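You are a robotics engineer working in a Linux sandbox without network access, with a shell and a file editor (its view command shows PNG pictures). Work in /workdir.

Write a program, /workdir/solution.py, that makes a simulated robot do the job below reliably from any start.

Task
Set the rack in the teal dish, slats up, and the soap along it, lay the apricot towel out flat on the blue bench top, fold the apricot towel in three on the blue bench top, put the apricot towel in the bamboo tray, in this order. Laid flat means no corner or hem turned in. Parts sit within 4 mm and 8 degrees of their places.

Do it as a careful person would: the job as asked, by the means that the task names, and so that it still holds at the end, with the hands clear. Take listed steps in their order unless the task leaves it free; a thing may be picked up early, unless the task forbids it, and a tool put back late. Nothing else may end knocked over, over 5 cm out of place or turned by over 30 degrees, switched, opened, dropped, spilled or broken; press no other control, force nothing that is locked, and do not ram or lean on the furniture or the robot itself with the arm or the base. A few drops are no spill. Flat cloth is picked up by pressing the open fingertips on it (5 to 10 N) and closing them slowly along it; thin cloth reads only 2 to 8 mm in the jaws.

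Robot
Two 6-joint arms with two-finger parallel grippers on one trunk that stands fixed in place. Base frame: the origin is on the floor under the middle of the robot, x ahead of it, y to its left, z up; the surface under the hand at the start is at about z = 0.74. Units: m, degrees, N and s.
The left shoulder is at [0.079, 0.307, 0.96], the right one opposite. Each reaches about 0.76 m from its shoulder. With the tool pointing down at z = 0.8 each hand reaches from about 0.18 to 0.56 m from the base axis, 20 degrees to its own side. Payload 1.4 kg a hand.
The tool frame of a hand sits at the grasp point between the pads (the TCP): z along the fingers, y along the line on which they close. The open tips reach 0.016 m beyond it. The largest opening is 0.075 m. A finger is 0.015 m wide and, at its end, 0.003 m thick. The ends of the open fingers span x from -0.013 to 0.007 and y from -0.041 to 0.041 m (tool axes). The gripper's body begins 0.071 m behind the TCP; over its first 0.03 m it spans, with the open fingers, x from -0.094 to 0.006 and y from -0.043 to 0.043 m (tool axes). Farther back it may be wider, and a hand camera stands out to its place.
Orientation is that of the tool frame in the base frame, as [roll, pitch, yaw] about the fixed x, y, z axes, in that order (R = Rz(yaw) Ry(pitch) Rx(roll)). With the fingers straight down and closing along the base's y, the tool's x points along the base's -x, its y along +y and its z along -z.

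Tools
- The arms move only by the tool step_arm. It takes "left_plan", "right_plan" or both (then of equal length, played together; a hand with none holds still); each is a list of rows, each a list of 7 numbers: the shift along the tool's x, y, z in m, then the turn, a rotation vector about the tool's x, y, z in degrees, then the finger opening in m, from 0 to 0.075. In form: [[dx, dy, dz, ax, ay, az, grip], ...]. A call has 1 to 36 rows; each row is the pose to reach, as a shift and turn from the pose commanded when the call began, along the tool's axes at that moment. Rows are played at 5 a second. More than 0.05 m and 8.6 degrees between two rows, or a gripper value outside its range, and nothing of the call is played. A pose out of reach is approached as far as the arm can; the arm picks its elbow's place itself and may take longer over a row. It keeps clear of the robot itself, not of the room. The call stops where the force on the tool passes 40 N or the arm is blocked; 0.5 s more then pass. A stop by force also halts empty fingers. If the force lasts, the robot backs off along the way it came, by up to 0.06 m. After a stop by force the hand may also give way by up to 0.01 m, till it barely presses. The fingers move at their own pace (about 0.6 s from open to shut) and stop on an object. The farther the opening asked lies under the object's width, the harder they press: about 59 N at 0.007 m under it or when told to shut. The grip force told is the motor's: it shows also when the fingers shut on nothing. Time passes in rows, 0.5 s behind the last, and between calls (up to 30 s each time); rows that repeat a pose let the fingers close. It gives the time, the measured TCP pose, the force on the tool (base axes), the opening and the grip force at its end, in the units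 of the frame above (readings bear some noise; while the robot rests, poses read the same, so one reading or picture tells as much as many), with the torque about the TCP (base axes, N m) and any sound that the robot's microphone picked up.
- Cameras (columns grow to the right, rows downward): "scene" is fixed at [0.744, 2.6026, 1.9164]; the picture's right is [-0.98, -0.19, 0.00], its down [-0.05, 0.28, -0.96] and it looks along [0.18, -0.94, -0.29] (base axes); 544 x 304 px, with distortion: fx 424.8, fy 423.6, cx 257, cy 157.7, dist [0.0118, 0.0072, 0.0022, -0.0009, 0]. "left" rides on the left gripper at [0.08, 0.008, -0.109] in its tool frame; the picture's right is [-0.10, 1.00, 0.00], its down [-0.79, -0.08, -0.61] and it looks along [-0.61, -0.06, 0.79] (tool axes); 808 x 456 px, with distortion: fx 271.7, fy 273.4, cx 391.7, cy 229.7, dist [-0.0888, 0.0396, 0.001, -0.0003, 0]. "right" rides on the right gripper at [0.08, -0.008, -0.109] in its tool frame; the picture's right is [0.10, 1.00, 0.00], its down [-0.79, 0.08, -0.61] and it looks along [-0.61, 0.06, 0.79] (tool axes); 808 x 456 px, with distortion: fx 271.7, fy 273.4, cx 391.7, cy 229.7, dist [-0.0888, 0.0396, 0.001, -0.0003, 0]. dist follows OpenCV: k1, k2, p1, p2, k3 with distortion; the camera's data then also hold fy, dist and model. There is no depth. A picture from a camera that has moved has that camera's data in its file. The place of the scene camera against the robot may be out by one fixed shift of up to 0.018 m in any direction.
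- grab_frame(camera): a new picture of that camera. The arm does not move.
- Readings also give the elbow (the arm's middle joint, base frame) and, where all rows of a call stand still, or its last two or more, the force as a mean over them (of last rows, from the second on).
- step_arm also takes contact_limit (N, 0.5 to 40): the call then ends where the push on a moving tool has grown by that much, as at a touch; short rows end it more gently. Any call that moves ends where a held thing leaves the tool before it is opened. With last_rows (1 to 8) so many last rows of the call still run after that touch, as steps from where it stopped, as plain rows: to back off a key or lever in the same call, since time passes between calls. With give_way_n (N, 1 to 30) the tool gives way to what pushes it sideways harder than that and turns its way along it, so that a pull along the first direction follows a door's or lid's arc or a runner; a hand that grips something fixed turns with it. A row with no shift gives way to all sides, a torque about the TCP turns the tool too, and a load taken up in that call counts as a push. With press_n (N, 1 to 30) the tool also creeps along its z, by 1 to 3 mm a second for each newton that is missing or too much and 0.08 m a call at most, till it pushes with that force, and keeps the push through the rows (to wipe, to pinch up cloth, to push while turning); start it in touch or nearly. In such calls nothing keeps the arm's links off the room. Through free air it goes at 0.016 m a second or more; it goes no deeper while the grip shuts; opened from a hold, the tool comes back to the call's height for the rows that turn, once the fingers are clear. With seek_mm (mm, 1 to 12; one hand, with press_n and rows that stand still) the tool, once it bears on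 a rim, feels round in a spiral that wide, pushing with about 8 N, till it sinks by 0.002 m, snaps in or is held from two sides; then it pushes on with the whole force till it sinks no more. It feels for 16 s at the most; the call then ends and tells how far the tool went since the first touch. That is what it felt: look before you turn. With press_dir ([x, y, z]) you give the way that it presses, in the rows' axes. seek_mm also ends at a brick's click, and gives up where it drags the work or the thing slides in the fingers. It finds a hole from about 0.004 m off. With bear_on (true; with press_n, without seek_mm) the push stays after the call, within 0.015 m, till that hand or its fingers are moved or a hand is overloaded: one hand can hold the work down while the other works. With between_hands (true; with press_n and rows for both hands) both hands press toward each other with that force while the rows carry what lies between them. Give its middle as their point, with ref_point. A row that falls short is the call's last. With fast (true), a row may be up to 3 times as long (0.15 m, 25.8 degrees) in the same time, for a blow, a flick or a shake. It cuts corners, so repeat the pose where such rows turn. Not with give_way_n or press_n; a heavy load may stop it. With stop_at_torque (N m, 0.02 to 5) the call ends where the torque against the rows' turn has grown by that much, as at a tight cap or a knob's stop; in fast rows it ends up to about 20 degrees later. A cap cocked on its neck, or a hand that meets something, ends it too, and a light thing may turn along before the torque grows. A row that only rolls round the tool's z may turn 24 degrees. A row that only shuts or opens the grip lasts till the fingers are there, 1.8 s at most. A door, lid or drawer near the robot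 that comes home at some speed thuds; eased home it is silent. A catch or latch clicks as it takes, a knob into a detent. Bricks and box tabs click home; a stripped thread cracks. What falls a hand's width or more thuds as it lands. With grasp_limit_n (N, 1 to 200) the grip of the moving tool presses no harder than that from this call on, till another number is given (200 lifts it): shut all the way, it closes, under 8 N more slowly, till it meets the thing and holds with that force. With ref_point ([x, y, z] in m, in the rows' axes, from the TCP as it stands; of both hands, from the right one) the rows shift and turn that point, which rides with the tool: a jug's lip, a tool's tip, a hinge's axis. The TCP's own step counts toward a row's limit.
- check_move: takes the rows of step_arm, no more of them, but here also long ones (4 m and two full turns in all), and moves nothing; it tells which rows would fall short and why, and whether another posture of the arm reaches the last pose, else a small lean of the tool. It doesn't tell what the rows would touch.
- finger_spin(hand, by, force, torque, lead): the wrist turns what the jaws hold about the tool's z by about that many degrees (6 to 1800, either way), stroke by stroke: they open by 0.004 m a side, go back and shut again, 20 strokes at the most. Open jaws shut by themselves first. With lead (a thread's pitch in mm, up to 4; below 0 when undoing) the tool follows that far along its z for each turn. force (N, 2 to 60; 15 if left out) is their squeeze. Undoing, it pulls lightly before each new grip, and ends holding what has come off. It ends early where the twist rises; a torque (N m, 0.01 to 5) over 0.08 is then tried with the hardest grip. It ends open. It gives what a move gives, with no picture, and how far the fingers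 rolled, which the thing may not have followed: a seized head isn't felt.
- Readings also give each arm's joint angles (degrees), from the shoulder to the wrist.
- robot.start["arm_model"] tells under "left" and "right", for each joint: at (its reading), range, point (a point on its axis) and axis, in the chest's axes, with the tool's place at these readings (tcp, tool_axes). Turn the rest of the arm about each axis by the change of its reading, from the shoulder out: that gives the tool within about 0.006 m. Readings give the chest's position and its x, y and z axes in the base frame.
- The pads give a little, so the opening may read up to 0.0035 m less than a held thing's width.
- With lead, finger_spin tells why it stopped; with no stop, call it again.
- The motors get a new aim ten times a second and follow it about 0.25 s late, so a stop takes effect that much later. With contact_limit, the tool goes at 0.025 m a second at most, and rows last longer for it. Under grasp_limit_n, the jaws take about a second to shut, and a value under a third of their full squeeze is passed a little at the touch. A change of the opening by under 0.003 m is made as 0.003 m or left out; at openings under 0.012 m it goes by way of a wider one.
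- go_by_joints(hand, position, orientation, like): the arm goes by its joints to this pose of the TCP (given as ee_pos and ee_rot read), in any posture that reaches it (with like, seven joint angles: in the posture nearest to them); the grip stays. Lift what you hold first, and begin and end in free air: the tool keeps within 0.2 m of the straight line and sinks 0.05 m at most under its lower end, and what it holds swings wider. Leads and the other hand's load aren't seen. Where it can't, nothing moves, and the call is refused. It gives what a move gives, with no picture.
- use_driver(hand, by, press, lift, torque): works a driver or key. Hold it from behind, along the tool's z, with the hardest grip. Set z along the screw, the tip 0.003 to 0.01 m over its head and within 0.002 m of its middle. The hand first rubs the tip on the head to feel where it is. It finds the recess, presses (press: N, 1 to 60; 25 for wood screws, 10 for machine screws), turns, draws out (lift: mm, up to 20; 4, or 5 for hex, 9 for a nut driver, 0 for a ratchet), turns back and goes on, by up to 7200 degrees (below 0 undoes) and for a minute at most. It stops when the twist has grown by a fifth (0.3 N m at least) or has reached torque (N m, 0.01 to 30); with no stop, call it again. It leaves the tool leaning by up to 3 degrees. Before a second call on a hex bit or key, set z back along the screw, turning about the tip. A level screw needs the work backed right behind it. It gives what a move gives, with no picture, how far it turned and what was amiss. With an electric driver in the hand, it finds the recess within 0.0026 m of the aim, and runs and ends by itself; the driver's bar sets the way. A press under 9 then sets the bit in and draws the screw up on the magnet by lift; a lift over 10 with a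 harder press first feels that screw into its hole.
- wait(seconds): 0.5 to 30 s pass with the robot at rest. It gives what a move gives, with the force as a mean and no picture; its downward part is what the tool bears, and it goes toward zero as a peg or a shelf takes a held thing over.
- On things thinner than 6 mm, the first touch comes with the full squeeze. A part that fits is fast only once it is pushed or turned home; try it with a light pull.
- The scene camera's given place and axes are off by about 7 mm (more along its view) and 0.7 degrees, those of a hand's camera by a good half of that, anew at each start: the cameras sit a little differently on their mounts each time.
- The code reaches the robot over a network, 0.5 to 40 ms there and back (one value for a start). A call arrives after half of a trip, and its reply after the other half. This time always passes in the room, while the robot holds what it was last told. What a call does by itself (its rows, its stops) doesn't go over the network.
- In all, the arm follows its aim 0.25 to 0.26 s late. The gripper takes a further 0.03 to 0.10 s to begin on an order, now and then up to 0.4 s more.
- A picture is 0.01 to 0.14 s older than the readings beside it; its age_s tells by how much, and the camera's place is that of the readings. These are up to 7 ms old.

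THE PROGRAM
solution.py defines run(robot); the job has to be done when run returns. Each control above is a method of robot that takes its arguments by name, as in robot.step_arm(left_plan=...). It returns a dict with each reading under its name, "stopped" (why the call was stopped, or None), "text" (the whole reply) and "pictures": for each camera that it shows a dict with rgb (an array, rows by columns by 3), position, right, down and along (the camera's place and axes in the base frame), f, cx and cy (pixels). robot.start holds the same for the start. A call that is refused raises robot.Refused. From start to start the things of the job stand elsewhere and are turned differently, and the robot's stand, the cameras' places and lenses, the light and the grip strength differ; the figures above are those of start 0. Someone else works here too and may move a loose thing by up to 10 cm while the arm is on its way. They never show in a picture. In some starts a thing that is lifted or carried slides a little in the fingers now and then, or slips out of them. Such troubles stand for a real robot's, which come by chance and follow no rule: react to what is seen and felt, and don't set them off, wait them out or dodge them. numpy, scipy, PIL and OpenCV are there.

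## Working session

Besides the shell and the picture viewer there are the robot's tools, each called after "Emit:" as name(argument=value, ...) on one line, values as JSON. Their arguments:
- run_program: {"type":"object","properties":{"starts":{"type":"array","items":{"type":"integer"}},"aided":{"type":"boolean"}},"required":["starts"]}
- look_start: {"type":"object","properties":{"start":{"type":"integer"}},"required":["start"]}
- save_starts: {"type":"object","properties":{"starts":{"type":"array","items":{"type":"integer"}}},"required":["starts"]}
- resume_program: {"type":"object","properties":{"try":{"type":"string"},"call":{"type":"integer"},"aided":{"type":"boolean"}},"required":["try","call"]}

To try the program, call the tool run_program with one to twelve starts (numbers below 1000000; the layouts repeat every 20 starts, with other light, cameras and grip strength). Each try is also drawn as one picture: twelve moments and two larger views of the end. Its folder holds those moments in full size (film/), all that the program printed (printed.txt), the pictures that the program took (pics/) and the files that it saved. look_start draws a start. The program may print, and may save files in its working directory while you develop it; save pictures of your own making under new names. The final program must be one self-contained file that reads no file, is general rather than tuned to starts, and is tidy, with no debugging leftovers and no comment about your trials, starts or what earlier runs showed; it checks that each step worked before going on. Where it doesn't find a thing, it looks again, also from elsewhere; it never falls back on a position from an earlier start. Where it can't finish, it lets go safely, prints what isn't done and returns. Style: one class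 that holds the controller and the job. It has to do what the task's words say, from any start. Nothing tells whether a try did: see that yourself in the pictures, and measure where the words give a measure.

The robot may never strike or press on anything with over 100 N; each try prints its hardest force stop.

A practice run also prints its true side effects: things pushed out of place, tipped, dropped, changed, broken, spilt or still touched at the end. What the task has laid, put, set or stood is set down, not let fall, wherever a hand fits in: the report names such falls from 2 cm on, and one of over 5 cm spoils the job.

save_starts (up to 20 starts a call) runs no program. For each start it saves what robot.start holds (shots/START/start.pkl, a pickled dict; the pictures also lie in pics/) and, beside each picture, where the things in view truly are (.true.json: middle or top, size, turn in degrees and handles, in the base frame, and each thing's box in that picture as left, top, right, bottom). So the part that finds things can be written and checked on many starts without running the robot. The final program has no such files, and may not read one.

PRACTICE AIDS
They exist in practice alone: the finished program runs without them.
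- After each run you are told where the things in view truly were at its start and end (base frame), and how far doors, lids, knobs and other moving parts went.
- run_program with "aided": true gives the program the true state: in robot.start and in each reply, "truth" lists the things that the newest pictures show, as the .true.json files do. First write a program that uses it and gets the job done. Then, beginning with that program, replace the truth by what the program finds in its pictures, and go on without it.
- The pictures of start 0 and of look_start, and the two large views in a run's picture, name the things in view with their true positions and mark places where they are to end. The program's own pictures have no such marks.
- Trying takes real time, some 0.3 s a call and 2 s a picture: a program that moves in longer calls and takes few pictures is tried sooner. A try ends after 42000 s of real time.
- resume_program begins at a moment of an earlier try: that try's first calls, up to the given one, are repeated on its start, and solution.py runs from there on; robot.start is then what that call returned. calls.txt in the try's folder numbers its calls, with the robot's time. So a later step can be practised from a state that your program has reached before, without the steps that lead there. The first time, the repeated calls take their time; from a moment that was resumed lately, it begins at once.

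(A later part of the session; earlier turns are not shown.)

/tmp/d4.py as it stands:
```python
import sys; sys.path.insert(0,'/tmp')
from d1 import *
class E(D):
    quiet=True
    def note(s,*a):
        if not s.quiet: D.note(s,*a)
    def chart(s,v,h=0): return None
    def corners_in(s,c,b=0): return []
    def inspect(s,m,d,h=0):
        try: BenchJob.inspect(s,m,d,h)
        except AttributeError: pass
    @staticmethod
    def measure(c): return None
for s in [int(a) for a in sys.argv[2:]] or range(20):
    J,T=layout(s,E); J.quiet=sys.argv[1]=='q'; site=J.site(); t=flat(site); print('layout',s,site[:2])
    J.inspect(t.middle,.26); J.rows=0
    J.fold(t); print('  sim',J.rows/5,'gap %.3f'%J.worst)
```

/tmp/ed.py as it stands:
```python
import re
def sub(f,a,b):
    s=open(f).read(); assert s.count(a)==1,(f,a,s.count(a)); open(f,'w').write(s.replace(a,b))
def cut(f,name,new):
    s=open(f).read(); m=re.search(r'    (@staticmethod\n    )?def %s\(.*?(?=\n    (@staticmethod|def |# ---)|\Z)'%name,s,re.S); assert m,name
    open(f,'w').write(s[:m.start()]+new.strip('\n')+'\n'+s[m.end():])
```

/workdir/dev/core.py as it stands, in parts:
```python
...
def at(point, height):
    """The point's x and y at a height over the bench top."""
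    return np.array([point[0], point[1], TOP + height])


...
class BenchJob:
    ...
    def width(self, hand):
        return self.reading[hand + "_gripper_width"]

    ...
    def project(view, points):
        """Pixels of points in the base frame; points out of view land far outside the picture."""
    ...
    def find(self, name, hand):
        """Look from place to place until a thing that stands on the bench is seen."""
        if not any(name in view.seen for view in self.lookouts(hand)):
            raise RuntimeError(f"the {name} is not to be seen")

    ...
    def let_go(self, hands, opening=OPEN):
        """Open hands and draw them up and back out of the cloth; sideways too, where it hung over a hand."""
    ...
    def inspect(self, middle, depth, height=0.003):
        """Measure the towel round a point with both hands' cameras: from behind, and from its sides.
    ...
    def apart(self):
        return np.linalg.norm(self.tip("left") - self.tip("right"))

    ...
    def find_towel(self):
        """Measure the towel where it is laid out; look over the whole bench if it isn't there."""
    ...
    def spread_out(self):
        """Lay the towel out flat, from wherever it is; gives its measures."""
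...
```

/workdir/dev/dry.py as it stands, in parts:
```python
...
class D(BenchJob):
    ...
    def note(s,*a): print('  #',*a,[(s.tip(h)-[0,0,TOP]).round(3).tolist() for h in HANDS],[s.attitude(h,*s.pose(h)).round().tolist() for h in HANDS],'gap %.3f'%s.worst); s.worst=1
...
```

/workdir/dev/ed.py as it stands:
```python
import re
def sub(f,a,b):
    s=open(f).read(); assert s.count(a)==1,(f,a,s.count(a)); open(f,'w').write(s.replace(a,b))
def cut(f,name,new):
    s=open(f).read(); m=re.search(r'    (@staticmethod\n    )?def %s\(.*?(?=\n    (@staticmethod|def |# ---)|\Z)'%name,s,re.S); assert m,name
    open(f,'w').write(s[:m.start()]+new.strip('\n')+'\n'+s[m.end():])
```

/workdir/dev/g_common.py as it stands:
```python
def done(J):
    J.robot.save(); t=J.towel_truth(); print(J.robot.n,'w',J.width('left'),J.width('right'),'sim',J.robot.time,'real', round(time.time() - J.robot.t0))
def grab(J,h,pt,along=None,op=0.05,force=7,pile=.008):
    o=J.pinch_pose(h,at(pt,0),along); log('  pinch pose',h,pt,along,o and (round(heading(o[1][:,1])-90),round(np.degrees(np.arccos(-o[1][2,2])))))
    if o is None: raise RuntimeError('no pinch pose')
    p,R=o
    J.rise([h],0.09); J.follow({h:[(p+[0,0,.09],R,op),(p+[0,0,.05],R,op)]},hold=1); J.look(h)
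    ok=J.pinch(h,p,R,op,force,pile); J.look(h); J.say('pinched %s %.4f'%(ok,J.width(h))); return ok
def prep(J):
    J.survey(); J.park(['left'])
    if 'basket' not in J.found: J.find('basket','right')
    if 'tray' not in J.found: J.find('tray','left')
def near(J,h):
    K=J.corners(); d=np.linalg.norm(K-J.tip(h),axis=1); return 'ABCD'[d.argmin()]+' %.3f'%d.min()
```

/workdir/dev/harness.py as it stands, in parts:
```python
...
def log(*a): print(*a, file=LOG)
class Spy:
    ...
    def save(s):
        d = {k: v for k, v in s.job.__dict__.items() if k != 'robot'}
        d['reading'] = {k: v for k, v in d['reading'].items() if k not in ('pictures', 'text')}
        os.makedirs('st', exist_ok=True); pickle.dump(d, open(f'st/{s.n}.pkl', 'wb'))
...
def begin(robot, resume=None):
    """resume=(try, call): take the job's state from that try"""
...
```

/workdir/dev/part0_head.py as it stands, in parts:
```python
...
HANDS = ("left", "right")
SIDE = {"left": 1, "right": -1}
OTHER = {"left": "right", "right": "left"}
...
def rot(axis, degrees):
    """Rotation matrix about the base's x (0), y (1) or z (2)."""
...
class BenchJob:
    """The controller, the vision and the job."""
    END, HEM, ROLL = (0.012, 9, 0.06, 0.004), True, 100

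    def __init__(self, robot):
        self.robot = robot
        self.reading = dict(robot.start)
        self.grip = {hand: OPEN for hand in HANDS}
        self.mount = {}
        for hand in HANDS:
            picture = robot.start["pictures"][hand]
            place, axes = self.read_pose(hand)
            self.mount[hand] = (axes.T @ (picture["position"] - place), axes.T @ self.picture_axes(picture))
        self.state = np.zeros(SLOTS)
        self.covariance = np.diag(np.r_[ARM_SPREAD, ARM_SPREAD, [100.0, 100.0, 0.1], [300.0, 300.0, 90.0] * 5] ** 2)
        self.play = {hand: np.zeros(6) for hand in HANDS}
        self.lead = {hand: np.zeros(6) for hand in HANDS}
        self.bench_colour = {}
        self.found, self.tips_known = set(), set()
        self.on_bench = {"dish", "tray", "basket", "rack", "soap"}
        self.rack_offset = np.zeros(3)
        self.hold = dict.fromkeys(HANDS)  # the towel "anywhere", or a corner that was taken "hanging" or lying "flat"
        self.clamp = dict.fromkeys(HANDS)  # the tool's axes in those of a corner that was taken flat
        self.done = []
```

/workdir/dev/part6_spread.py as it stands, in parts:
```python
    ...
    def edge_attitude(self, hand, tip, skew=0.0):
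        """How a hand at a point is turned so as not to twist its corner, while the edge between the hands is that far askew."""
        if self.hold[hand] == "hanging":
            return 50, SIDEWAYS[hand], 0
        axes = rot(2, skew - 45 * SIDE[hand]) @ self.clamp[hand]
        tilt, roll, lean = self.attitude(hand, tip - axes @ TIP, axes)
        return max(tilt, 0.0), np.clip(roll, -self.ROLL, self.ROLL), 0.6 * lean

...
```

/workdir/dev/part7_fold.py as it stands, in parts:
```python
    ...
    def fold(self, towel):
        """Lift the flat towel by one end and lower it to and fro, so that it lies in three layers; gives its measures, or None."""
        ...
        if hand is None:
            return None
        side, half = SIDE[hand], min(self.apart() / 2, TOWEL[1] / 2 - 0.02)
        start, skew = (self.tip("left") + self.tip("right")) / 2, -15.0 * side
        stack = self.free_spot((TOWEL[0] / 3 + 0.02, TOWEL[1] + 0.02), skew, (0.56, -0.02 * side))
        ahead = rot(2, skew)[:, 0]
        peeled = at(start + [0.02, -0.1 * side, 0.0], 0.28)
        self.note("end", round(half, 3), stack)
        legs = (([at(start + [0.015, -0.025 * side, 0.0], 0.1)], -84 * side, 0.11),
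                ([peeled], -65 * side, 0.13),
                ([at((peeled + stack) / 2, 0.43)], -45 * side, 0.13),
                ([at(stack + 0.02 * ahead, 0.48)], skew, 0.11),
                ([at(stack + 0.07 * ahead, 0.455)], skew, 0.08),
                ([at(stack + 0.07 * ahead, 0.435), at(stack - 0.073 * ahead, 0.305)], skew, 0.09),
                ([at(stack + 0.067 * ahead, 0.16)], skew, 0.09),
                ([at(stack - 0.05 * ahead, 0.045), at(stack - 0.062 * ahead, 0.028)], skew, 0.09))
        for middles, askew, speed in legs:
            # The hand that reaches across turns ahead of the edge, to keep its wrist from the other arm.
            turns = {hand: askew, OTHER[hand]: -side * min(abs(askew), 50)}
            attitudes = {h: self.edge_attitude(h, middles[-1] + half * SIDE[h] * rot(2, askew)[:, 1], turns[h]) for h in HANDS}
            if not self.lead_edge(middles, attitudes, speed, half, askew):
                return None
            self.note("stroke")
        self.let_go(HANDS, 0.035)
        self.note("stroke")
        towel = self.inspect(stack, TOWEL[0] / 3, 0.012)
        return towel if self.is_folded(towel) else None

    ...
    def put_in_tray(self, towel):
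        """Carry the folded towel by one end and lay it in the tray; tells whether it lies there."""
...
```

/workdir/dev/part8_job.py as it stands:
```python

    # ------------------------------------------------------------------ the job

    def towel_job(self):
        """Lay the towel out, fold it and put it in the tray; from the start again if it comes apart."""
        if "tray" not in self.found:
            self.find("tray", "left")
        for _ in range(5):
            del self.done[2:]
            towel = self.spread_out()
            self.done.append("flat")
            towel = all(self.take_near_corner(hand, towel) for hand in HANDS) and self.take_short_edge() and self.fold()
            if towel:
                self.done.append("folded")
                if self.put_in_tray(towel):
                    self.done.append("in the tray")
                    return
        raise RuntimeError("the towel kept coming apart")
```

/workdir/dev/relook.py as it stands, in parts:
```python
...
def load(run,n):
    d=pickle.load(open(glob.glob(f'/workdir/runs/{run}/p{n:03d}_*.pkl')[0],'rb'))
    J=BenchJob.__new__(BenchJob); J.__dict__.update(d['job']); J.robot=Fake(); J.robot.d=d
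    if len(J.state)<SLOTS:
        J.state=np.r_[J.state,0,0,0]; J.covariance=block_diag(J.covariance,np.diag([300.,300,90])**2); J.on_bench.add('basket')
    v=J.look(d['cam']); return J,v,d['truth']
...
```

```bash
cd /workdir/dev; cat > /tmp/e.py <<'E'
from ed import *
sub('part6_spread.py','np.clip(roll, -self.ROLL, self.ROLL)','np.clip(roll, -86, 86)')
sub('part0_head.py','END, HEM, ROLL = (0.012, 9, 0.06, 0.004), True, 100','END, HEM = (0.012, 9, 0.06, 0.004), True')
sub('part7_fold.py','''            # The hand that reaches across turns ahead of the edge, to keep its wrist from the other arm.
            turns = {hand: askew, OTHER[hand]: -side * min(abs(askew), 50)}
            attitudes = {h: self.edge_attitude(h, middles[-1] + half * SIDE[h] * rot(2, askew)[:, 1], turns[h]) for h in HANDS}
''','''            attitudes = {h: self.edge_attitude(h, middles[-1] + half * SIDE[h] * rot(2, askew)[:, 1], askew) for h in HANDS}
            if abs(askew) > 60:
                attitudes[OTHER[hand]] = 50, 10 * side, 0  # keeps the wrist that reaches across from the other arm
''')
E
PYTHONPATH=$PYTHONPATH:. python3 /tmp/e.py && ./build.sh && PYTHONPATH=$PYTHONPATH:. python3 /tmp/d4.py q 2>&1 | cut -c1-150 | paste -s | sed 's/layout/\n/g; s/\t/ /g; s/  */ /g'
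```

```text
 0 [ 0.455 -0.037] sim 57.0 gap 0.065 
 1 [0.44 0.07] GUARD 0.002 [11, 12] ['take_end', 'take_corner', 'hover', 'follow'] GUARD 0.007 [11, 12] ['take_corner', 'pinch', 'move', 'follow'] GUARD 0.01 [11, 12] ['<module>', 'fold', 'lead_edge', 'sweep'] sim 57.6 gap 0.002 
 2 [ 0.44 -0.06] sim 56.8 gap 0.063 
 3 [0.44 0.06] sim 56.8 gap 0.044 
 4 [ 0.44 -0.06] sim 56.8 gap 0.063 
 5 [0.515 0.118] sim 58.3 gap 0.077 
 6 [0.44 0.04] sim 58.8 gap 0.020 
 7 [0.485 0.087] CAMERA left 0.019 ['<module>', 'fold', 'lead_edge', 'sweep'] sim 58.1 gap 0.056 
 8 [ 0.47 -0.077] sim 57.4 gap 0.055 
 9 [ 0.44 -0.06] sim 56.8 gap 0.063 
 10 [0.465 0.065] CAMERA right 0.017 ['fold', 'take_end', 'take_corner', 'pinch'] sim 56.8 gap 0.044 
 11 [0.52 0.091] sim 58.9 gap 0.075 
 12 [0.44 0.06] sim 56.8 gap 0.048 
 13 [0.525 0.098] sim 59.5 gap 0.040 
 14 [0.44 0.07] sim 57.4 gap 0.068 
 15 [ 0.535 -0.088] sim 56.6 gap 0.061 
 16 [0.51 0.088] sim 58.1 gap 0.072 
 17 [0.44 0.06] sim 58.4 gap 0.017 
 18 [0.44 0. ] sim 56.8 gap 0.071 
 19 [0.51 0.083] sim 59.3 gap 0.020
```

```bash
cd /workdir/dev; cat > /tmp/e.py <<'E'
from ed import *
sub('part7_fold.py','''legs = (([at(start + [0.015, -0.025 * side, 0.0], 0.1)], -84 * side, 0.11),''','''legs = (([at(start, 0.07), at(start + [0.015, -0.025 * side, 0.0], 0.11)], -84 * side, 0.11),''')
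cut('part8_job.py','towel_job','''
    def towel_job(self):
        """Lay the towel out, fold it and put it in the tray; from the start again if it comes apart."""
        if "tray" not in self.found:
            self.find("tray", "left")
        for _ in range(5):
            del self.done[2:]
            towel = self.spread_out()
            self.done.append("flat")
            towel = self.fold(towel)
            if towel:
                self.done.append("folded")
                if self.put_in_tray(towel):
                    self.done.append("in the tray")
                    return
        raise RuntimeError("the towel kept coming apart")
''')
E
PYTHONPATH=$PYTHONPATH:. python3 /tmp/e.py
cat > /tmp/m.py <<'E'
def main(J):
    J.let_go(HANDS,0.05); J.note('flat')
    t=J.find_towel()
    f=J.fold(t); log('FOLDED',f is not None)
    if f is None: f=J.inspect(at((.58,.02),0),.15,.012)
    log('TRAY',J.put_in_tray(f))
def run(robot):
    J = begin(robot,('021_start147',160))
    for k in ('FOLD','ROLL','END','LIMIT','ROUNDS'): J.__dict__.pop(k,None)
    J.SNAP={k:['left'] for k in ('end','stroke','stack','lifted','over tray','down')}; J.clamp=dict.fromkeys(HANDS); J.hold=dict.fromkeys(HANDS,'flat')
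    try: main(J)
    except Exception: print(traceback.format_exc()[-600:])
    done(J)
E
cat g_common.py /tmp/m.py > m.py; ./build.sh m.py
```

```text
(no output)
```

Emit:
resume_program(try="021_start147", call=160, aided=true)

```text
start 147: the program ran to its end; ended at 373 s after 48 calls; force stops 0; side effects: none; picture: runs/029_start147/film.png
truly, at the start (base frame, m): teal soap dish middle [0.423, -0.034, 0.748], turned -88.0 degrees; slatted soap rack middle [0.422, -0.153, 0.751], turned 151.0 degrees; lavender guest soap middle [0.438, 0.134, 0.752], turned 132.0 degrees; apricot towel middle [0.521, -0.329, 0.76], its own corners [[0.439, -0.226, 0.769], [0.42, -0.405, 0.747], [0.593, -0.435, 0.782], [0.622, -0.247, 0.747]], 31% lying open; blue bench top top [0.678, 0.12, 0.74], turned -90.0 degrees; guest tray top [0.542, 0.451, 0.745], turned -90.0 degrees; towel basket middle [0.523, -0.33, 0.757], turned -96.0 degrees
truly, at the end (base frame, m): teal soap dish middle [0.423, -0.034, 0.748], turned -88.0 degrees; slatted soap rack middle [0.419, -0.132, 0.751], turned 148.0 degrees; lavender guest soap middle [0.438, 0.134, 0.752], turned 132.0 degrees; apricot towel middle [0.596, 0.374, 0.757], its own corners [[0.537, 0.205, 0.745], [0.799, 0.266, 0.743], [0.491, 0.396, 0.748], [0.515, 0.453, 0.756]], 57% lying open; blue bench top top [0.678, 0.12, 0.74], turned -90.0 degrees; guest tray top [0.542, 0.451, 0.745], turned -90.0 degrees; towel basket middle [0.522, -0.333, 0.757], turned -96.0 degrees; bamboo tray middle [0.542, 0.451, 0.75], turned -90.0 degrees
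208 w 0.0749 0.0746 sim 372.8 real 380
```

```bash
cd /workdir/runs; cat 029_start147/log.txt | cut -c1-250; ls 029_start147
```

```text
161 293.2 set_grip<let_go 3 L[0.532 0.226 0.008] w0.0502 F[-3.1, 0.4, -0.5] R[ 0.521 -0.145  0.011] w0.0495 F[0.7, -0.8, 0.1] 
162 295.5 play_rows<sweep<let_go 9 L[0.497 0.242 0.099] w0.0502 F[5.4, -0.3, 0.5] R[ 0.489 -0.163  0.107] w0.0495 F[0.4, 0.0, -0.2] 
  ## flat 162 [[495, -174, 8], [754, -189, 3], [754, 258, 3], [506, 256, 4]] 0.97
163 297.5 play_rows<views_of<inspect 7 L[0.415 0.263 0.301] w0.0749 F[0.3, -0.4, -0.3] R[ 0.428 -0.128  0.303] w0.0746 F[3.4, 1.3, 2.0] 
164 look left ['dish', 'rack', 'soap', 'tray']
165 look right ['dish', 'rack', 'soap']
  ## inspect0 165 mid [0.642 0.045] yaw -1 span 0.429 depth 0.273 ext [0.285 0.442] area 0.1111 diag 0.502 flat True TRUE 0.97 top 14 diag 503 509 [[495, -175, 8], [754, -190, 3], [754, 257, 3], [506, 255, 4]] 
166 301.4 play_rows<views_of<inspect 14 L[0.703 0.296 0.22 ] w0.0749 F[-7.0, 0.2, -2.6] R[ 0.702 -0.113  0.22 ] w0.0746 F[-5.2, -1.2, -0.2] 
167 look left ['dish', 'soap', 'tray']
168 look right ['dish', 'rack', 'soap']
  ## inspect 168 mid [0.6  0.04] yaw 0 span 0.432 depth 0.354 ext [0.402 0.462] area 0.1174 diag 0.509 flat True TRUE 0.97 top 14 diag 503 509 [[494, -174, 8], [753, -189, 3], [753, 258, 3], [505, 256, 4]] 
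  ## pulls 168 {'left': None, 'right': np.float64(0.03)} [[494, -174, 8], [753, -189, 3], [753, 258, 3], [505, 256, 4]] 0.97
169 305.8 play_rows<move<take_end 16 R[ 0.681 -0.326  0.163] w0.0746 F[2.6, 0.6, 1.2] 
170 309.8 play_rows<hover<take_corner 17 L[ 0.384 -0.139  0.056] w0.0749 F[-0.5, -0.1, 1.0] 
171 look left ['dish', 'rack']
  ## again []
172 311.4 play_rows<move<pinch 4 L[ 0.41  -0.151  0.011] w0.0459 F[-4.4, 6.7, 0.7] 
173 313.5 press<pinch<take_corner<take_end 8 L[ 0.409 -0.152  0.01 ] w0.0459 F[2.2, -3.6, 6.3] 
174 315.2 press<pinch<take_corner<take_end 6 L[ 0.409 -0.153  0.009] w0.0353 F[2.2, -3.4, 7.8] 
175 316.3 play_rows<move<pinch 3 L[ 0.4   -0.142  0.014] w0.0353 F[1.0, -0.3, -2.0] 
176 317.8 set_grip<let_go<take_corner<take_end 3 L[ 0.402 -0.144  0.02 ] w0.0749 F[1.0, -1.6, -1.4] 
177 320.1 play_rows<sweep<let_go<take_corner 9 L[ 0.363 -0.127  0.12 ] w0.0749 F[2.6, -3.0, 0.1] 
178 321.5 play_rows<hover<take_corner 4 L[ 0.38  -0.142  0.061] w0.0749 F[0.1, -1.1, 1.5] 
179 look left ['dish', 'rack']
  ## again []
FOLDED False
180 322.6 play_rows<rise<views_of 2 L[ 0.379 -0.138  0.094] w0.0749 F[-0.7, 1.4, -1.2] 
181 325.6 play_rows<views_of<inspect 12 L[0.372 0.218 0.305] w0.0749 F[-0.8, -0.5, -2.5] R[ 0.378 -0.188  0.3  ] w0.0746 F[-0.3, 0.1, -1.9] 
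182 look left ['dish', 'rack', 'soap', 'tray']
183 look right ['dish', 'rack', 'soap']
  ## inspect0 183 mid [0.63  0.044] yaw -1 span 0.429 depth 0.268 ext [0.279 0.442] area 0.1089 diag 0.496 flat False TRUE 0.97 top 14 diag 503 509 [[492, -175, 8], [751, -190, 3], [751, 257, 3], [503, 255, 4]] 
184 329.3 play_rows<views_of<inspect 14 L[0.624 0.223 0.221] w0.0749 F[-4.3, 1.1, -0.6] R[ 0.622 -0.181  0.222] w0.0746 F[-3.9, -1.3, -1.0] 
185 look left ['rack', 'soap', 'tray']
186 look right ['rack', 'soap']
  ## inspect 186 mid [0.637 0.044] yaw -1 span 0.434 depth 0.267 ext [0.279 0.45 ] area 0.1111 diag 0.497 flat True TRUE 0.97 top 14 diag 503 509 [[491, -175, 8], [750, -190, 3], [750, 257, 3], [502, 255, 4]] 
187 334.0 play_rows<views_of<put_in_tray 18 L[0.445 0.428 0.249] w0.0749 F[0.3, -0.7, -1.3] 
188 look left ['tray']
189 336.6 play_rows<hover<take_stack 10 L[0.618 0.25  0.084] w0.0749 F[2.7, -0.2, 0.5] 
190 look left ['tray']
191 338.1 play_rows<move<pinch 4 L[0.643 0.248 0.039] w0.0601 F[-2.4, 0.7, -0.5] 
192 340.3 press<pinch<take_stack<put_in_tray 8 L[0.64  0.249 0.008] w0.0601 F[4.9, -0.5, 2.9] 
193 347.4 press<pinch<take_stack<put_in_tray 9 L[0.657 0.245 0.002] w0.0043 F[-6.7, -0.1, 10.5] 
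194 348.5 play_rows<move<pinch 3 L[0.647 0.246 0.006] w0.0043 F[-2.1, 0.6, 1.8] 
  ## stack 194 0.0043 LC104 [[492, -175, 7], [756, -180, 3], [749, 265, 3], [518, 269, 3]] 0.96
196 353.3 play_rows<sweep<carry<put_in_tray 21 L[0.644 0.136 0.289] w0.0043 F[-0.6, 0.6, -2.2] 
  ## lifted 196 LC86 [[490, -114, 5], [757, -100, 3], [613, 182, 223], [644, 177, 182]] 0.55
198 358.0 play_rows<sweep<carry<put_in_tray 21 L[0.671 0.457 0.314] w0.0043 F[6.3, 2.3, 2.9] 
  ## over tray 198 LC88 [[535, 217, 5], [802, 240, 3], [629, 426, 242], [702, 442, 214]] 0.45
200 364.4 play_rows<sweep<carry<put_in_tray 29 L[0.436 0.453 0.026] w0.0043 F[-2.8, -1.8, 0.3] 
  ## down 200 LC78 [[540, 211, 5], [802, 272, 3], [493, 401, 8], [519, 458, 14]] box [[426, 430], [540, 211], [802, 272], [703, 446]] top 53 0.54
202 365.7 set_grip<put_in_tray 3 L[0.436 0.453 0.026] w0.0304 F[-1.7, -1.1, -0.2] 
203 367.7 play_rows<put_in_tray 7 L[0.407 0.45  0.087] w0.0304 F[3.8, 2.0, -0.3] 
204 368.4 play_rows<rise<views_of 1 L[0.404 0.449 0.099] w0.0304 F[0.2, -0.2, -2.0] 
205 371.3 play_rows<views_of<in_tray 12 L[0.51  0.386 0.27 ] w0.0749 F[-3.7, 1.0, -2.3] 
206 look left ['tray']
207 372.8 play_rows<views_of<in_tray 4 L[0.513 0.497 0.273] w0.0749 F[3.0, -0.4, 1.9] 
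208 look left ['tray']
  ## inspect 208 mid [0.629 0.375] yaw 14 span 0.254 depth 0.250 ext [0.257 0.273] area 0.0543 diag 0.285 flat False TRUE 0.57 top 47 diag 196 340 [[540, 211, 5], [802, 272, 3], [494, 402, 8], [518, 459, 16]] 
TRAY False
calls.txt
film
film.png
log.txt
p164_left.pkl
p165_right.pkl
p167_left.pkl
p168_right.pkl
p171_left.pkl
p179_left.pkl
p182_left.pkl
p183_right.pkl
p185_left.pkl
p186_right.pkl
p188_left.pkl
p190_left.pkl
p195_stack.pkl
p197_lifted.pkl
p199_overtray.pkl
p201_down.pkl
p206_left.pkl
p208_left.pkl
pics
printed.txt
solution.py
st
```

```bash
cd /workdir/dev; cat /tmp/t7.py; cat sh.py; PYTHONPATH=$PYTHONPATH:. python3 /tmp/t7.py 029_start147:164,165 029_start147:164,165,167,168 029_start147:167,168 029_start147:182,183,185,186; cp /tmp/z.png /tmp/z1.png; python3 sh.py 2 700 '029_start147:164~168'
```

```text
from relook import *
from PIL import Image
import sys
def chartpic(c):
    im=np.zeros(c.cloth.shape+(3,),np.uint8); im[c.bare]=(70,110,170); im[c.cloth>0]=(255,140,40); return im[::-1,::-1]
if __name__=='__main__':
    ims=[]
    for a in sys.argv[1:]:
        r,ns=a.split(':'); vs=[]
        for n in ns.split(','): J,v,T=load(r,int(n)); vs.append(v)
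        c=J.chart(vs); w=J.measure(c); ims.append(chartpic(c))
        print(a,w and ('%.3f %.3f %.4f %.3f'%(w.span,w.depth,w.area,w.diagonal),J.lies_flat(w),[round(float(J.distance(k,np.array(list(w.corners.values()))).min()),3) for k in STANDING]),T['apricot towel']['lies_open'])
        if '96' in r:
            for v in vs:
                p=J.project(v,np.mean(T['apricot towel']['own_corners'],0)+np.outer(np.arange(-.03,.031,.01),[0,1,0])); print((J.sample(v.relative,p[None])[0]*100).round().astype(int).tolist())
    while len(ims)%3: ims.append(ims[0]*0)
    Image.fromarray(np.vstack([np.hstack(ims[i:i+3]) for i in range(0,len(ims),3)])).save('/tmp/z.png')
import sys,glob,pickle,os
from PIL import Image,ImageDraw
# sh.py cols width run:idx,idx ...   (idx: python index into the run's pictures, or pNN)
cols=int(sys.argv[1]); w=int(sys.argv[2]); fs=[]
for a in sys.argv[3:]:
    r,ix=a.split(':')
    for d in sorted(glob.glob(f'/workdir/runs/{r}'),key=lambda d:int(d.split('start')[-1])):
        P=sorted(glob.glob(d+'/p*.pkl'))
        for i in ix.split(','):
            if '~' in i: lo,hi=i.split('~'); fs+=[p for p in P if int(lo)<=int(os.path.basename(p)[1:4])<=int(hi or 999)]
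            elif i[0]=='p': fs+=glob.glob(f'{d}/p{int(i[1:]):03d}_*.pkl')
            else: fs.append(P[int(i)])
h=w*456//808
im=Image.new('RGB',(w*cols,h*((len(fs)+cols-1)//cols)))
for i,f in enumerate(fs):
    a=Image.fromarray(pickle.load(open(f,'rb'))['pic']['rgb']).resize((w,h),Image.LANCZOS).rotate(180)
    ImageDraw.Draw(a).text((3,3),f.split('start')[-1][:-4],fill=(255,255,0)); im.paste(a,(w*(i%cols),h*(i//cols)))
im.save('/tmp/z.png')
029_start147:164,165 ('0.429 0.273 0.1111 0.502', np.True_, [0.099, 0.095, 0.049]) 0.97
029_start147:164,165,167,168 ('0.432 0.354 0.1174 0.509', np.True_, [0.088, 0.097, 0.073]) 0.97
029_start147:167,168 ('0.428 0.275 0.0937 0.496', False, [0.091, 0.097, 0.056]) 0.97
029_start147:182,183,185,186 ('0.431 0.275 0.1119 0.498', np.True_, [0.096, 0.095, 0.053]) 0.97
```

View /tmp/z1.png

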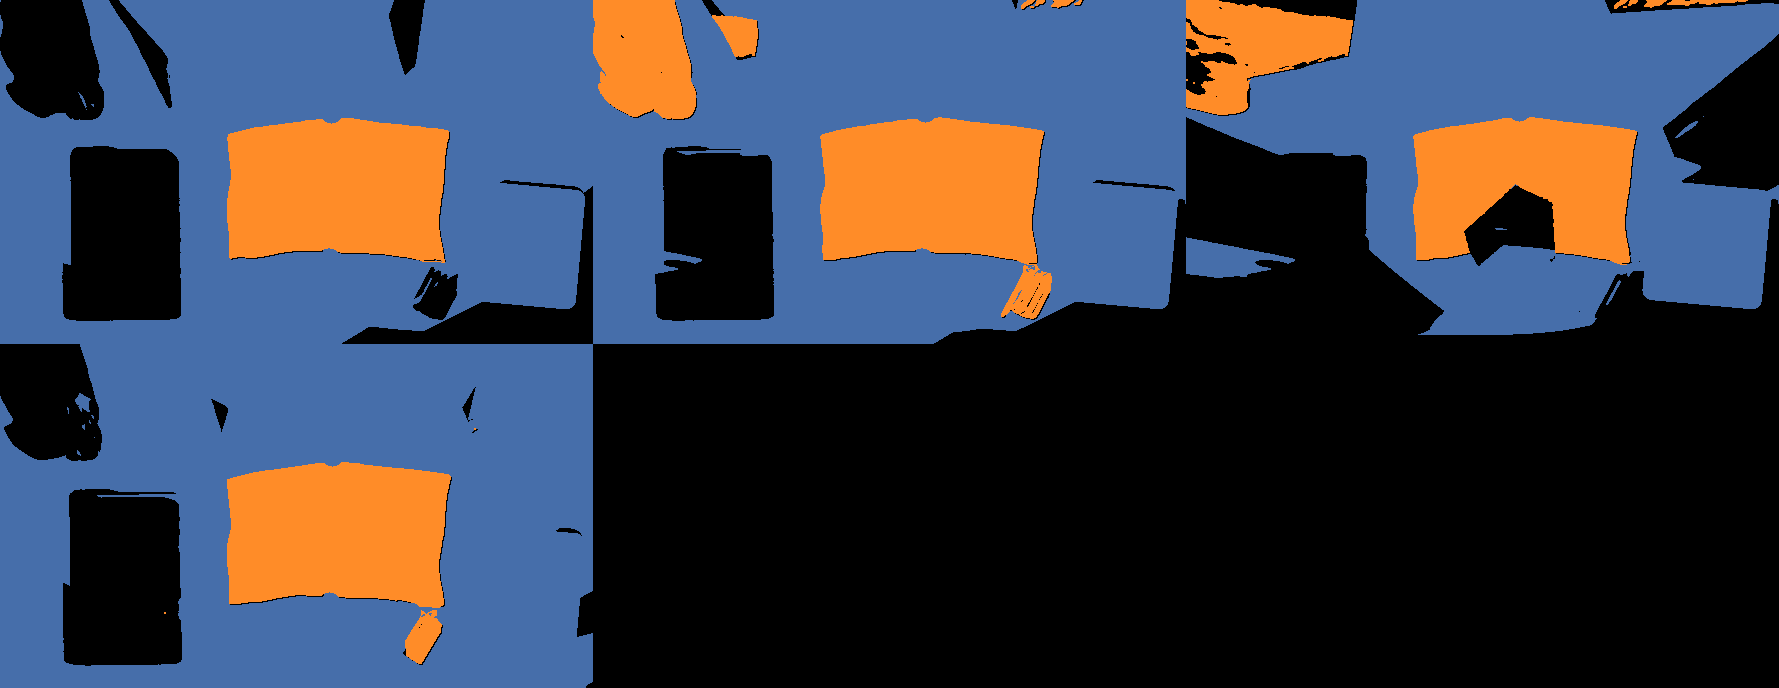

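View /tmp/z.png

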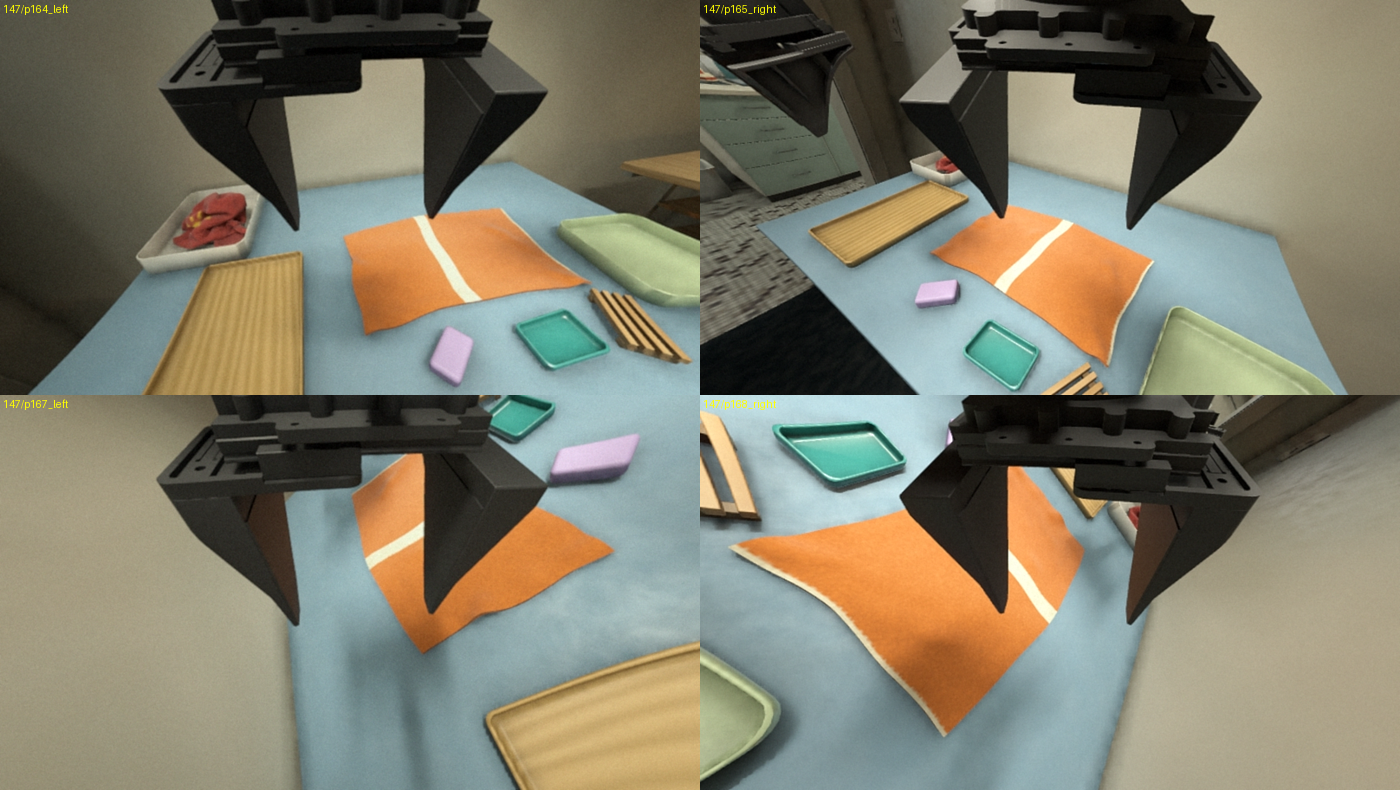

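```bash
cd /workdir/dev; cat relook.py; cat > /tmp/c.py <<'E'
from relook import *
import glob
from PIL import Image
ims=[]
for r,n in (('029_start147',167),('029_start147',168),('029_start147',185),('029_start147',190),('029_start147',171),('029_start147',206)):
    J,v,T=load(r,n); m=v.mask['towel']; R=v.relative[...,0]
    im=v.picture['rgb'].copy(); im[m&(R<.45)]=(255,0,255); im[m&(R>=.45)&(R<.7)]=(0,255,0); im[m&(R>=.7)&(R<.95)]=(0,0,255)
    op=J.width(v.hand)
    for s in (-1,1):
        P=np.array([[.007,s*op/2,.016],[-.013,s*op/2,.016],[.007,s*op/2,-.06],[-.06,s*op/2,-.06],[.007,s*(op/2+.03),-.06]])
        for p in J.project(v,v.tool[0]+P@v.tool[1].T): cv2.circle(im,tuple(int(x) for x in p),3,(255,255,0),-1)
    print(n,np.percentile(R[m],[1,5,20,50,90])); ims.append(im[::-1,::-1])
Image.fromarray(np.vstack([np.hstack(ims[i:i+2]) for i in range(0,6,2)])).save('/tmp/z.png')
E
PYTHONPATH=$PYTHONPATH:. python3 /tmp/c.py
```

```text
import pickle,glob,sys
sys.path.insert(0,'/workdir/dev')
from core import *
import overlay
np.set_printoptions(precision=1,suppress=True,linewidth=200)
class Fake:
    def grab_frame(s,camera): return {'pictures':{camera:s.d['pic']}}
def load(run,n):
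    d=pickle.load(open(glob.glob(f'/workdir/runs/{run}/p{n:03d}_*.pkl')[0],'rb'))
    J=BenchJob.__new__(BenchJob); J.__dict__.update(d['job']); J.robot=Fake(); J.robot.d=d
    if len(J.state)<SLOTS:
        J.state=np.r_[J.state,0,0,0]; J.covariance=block_diag(J.covariance,np.diag([300.,300,90])**2); J.on_bench.add('basket')
    v=J.look(d['cam']); return J,v,d['truth']
def zoom(J,v,centre,items,half=110,K=4):
    u,w=J.project(v,centre)[0]; M=np.array([[K,0,-K*(u-half)+(K-1)/2],[0,K,-K*(w-half)+(K-1)/2]])
    im=cv2.warpAffine(v.picture['rgb'],M,(2*half*K,2*half*K),flags=cv2.INTER_CUBIC)
    P=lambda pts:J.project(v,pts)@M[:,:2].T+M[:,2]
    for name,pose,rays in items:
        if pose is not None:
            h=cv2.convexHull((P(SHAPE[name]@pose[1].T+pose[0])*16).astype(np.int32)); cv2.polylines(im,[h],True,(255,255,0),1,cv2.LINE_AA,4)
        if rays is not None and len(rays):
            for p in P(v.place+(rays*v.scale+v.shift)@v.axes.T): cv2.circle(im,tuple(np.clip(p,-999,3000).round().astype(int).tolist()),2,(255,0,0),-1)
    return im[::-1,::-1]
167 [0.4 0.5 1.2 1.5 1.7]
168 [0.5 0.6 1.2 1.6 1.8]
185 [0.9 1.1 1.2 1.5 1.6]
190 [0.9 1.3 1.6 1.9 1.9]
171 [0.2 0.3 1.  1.7 1.7]
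206 [0.6 0.8 1.1 1.2 1.5]
```

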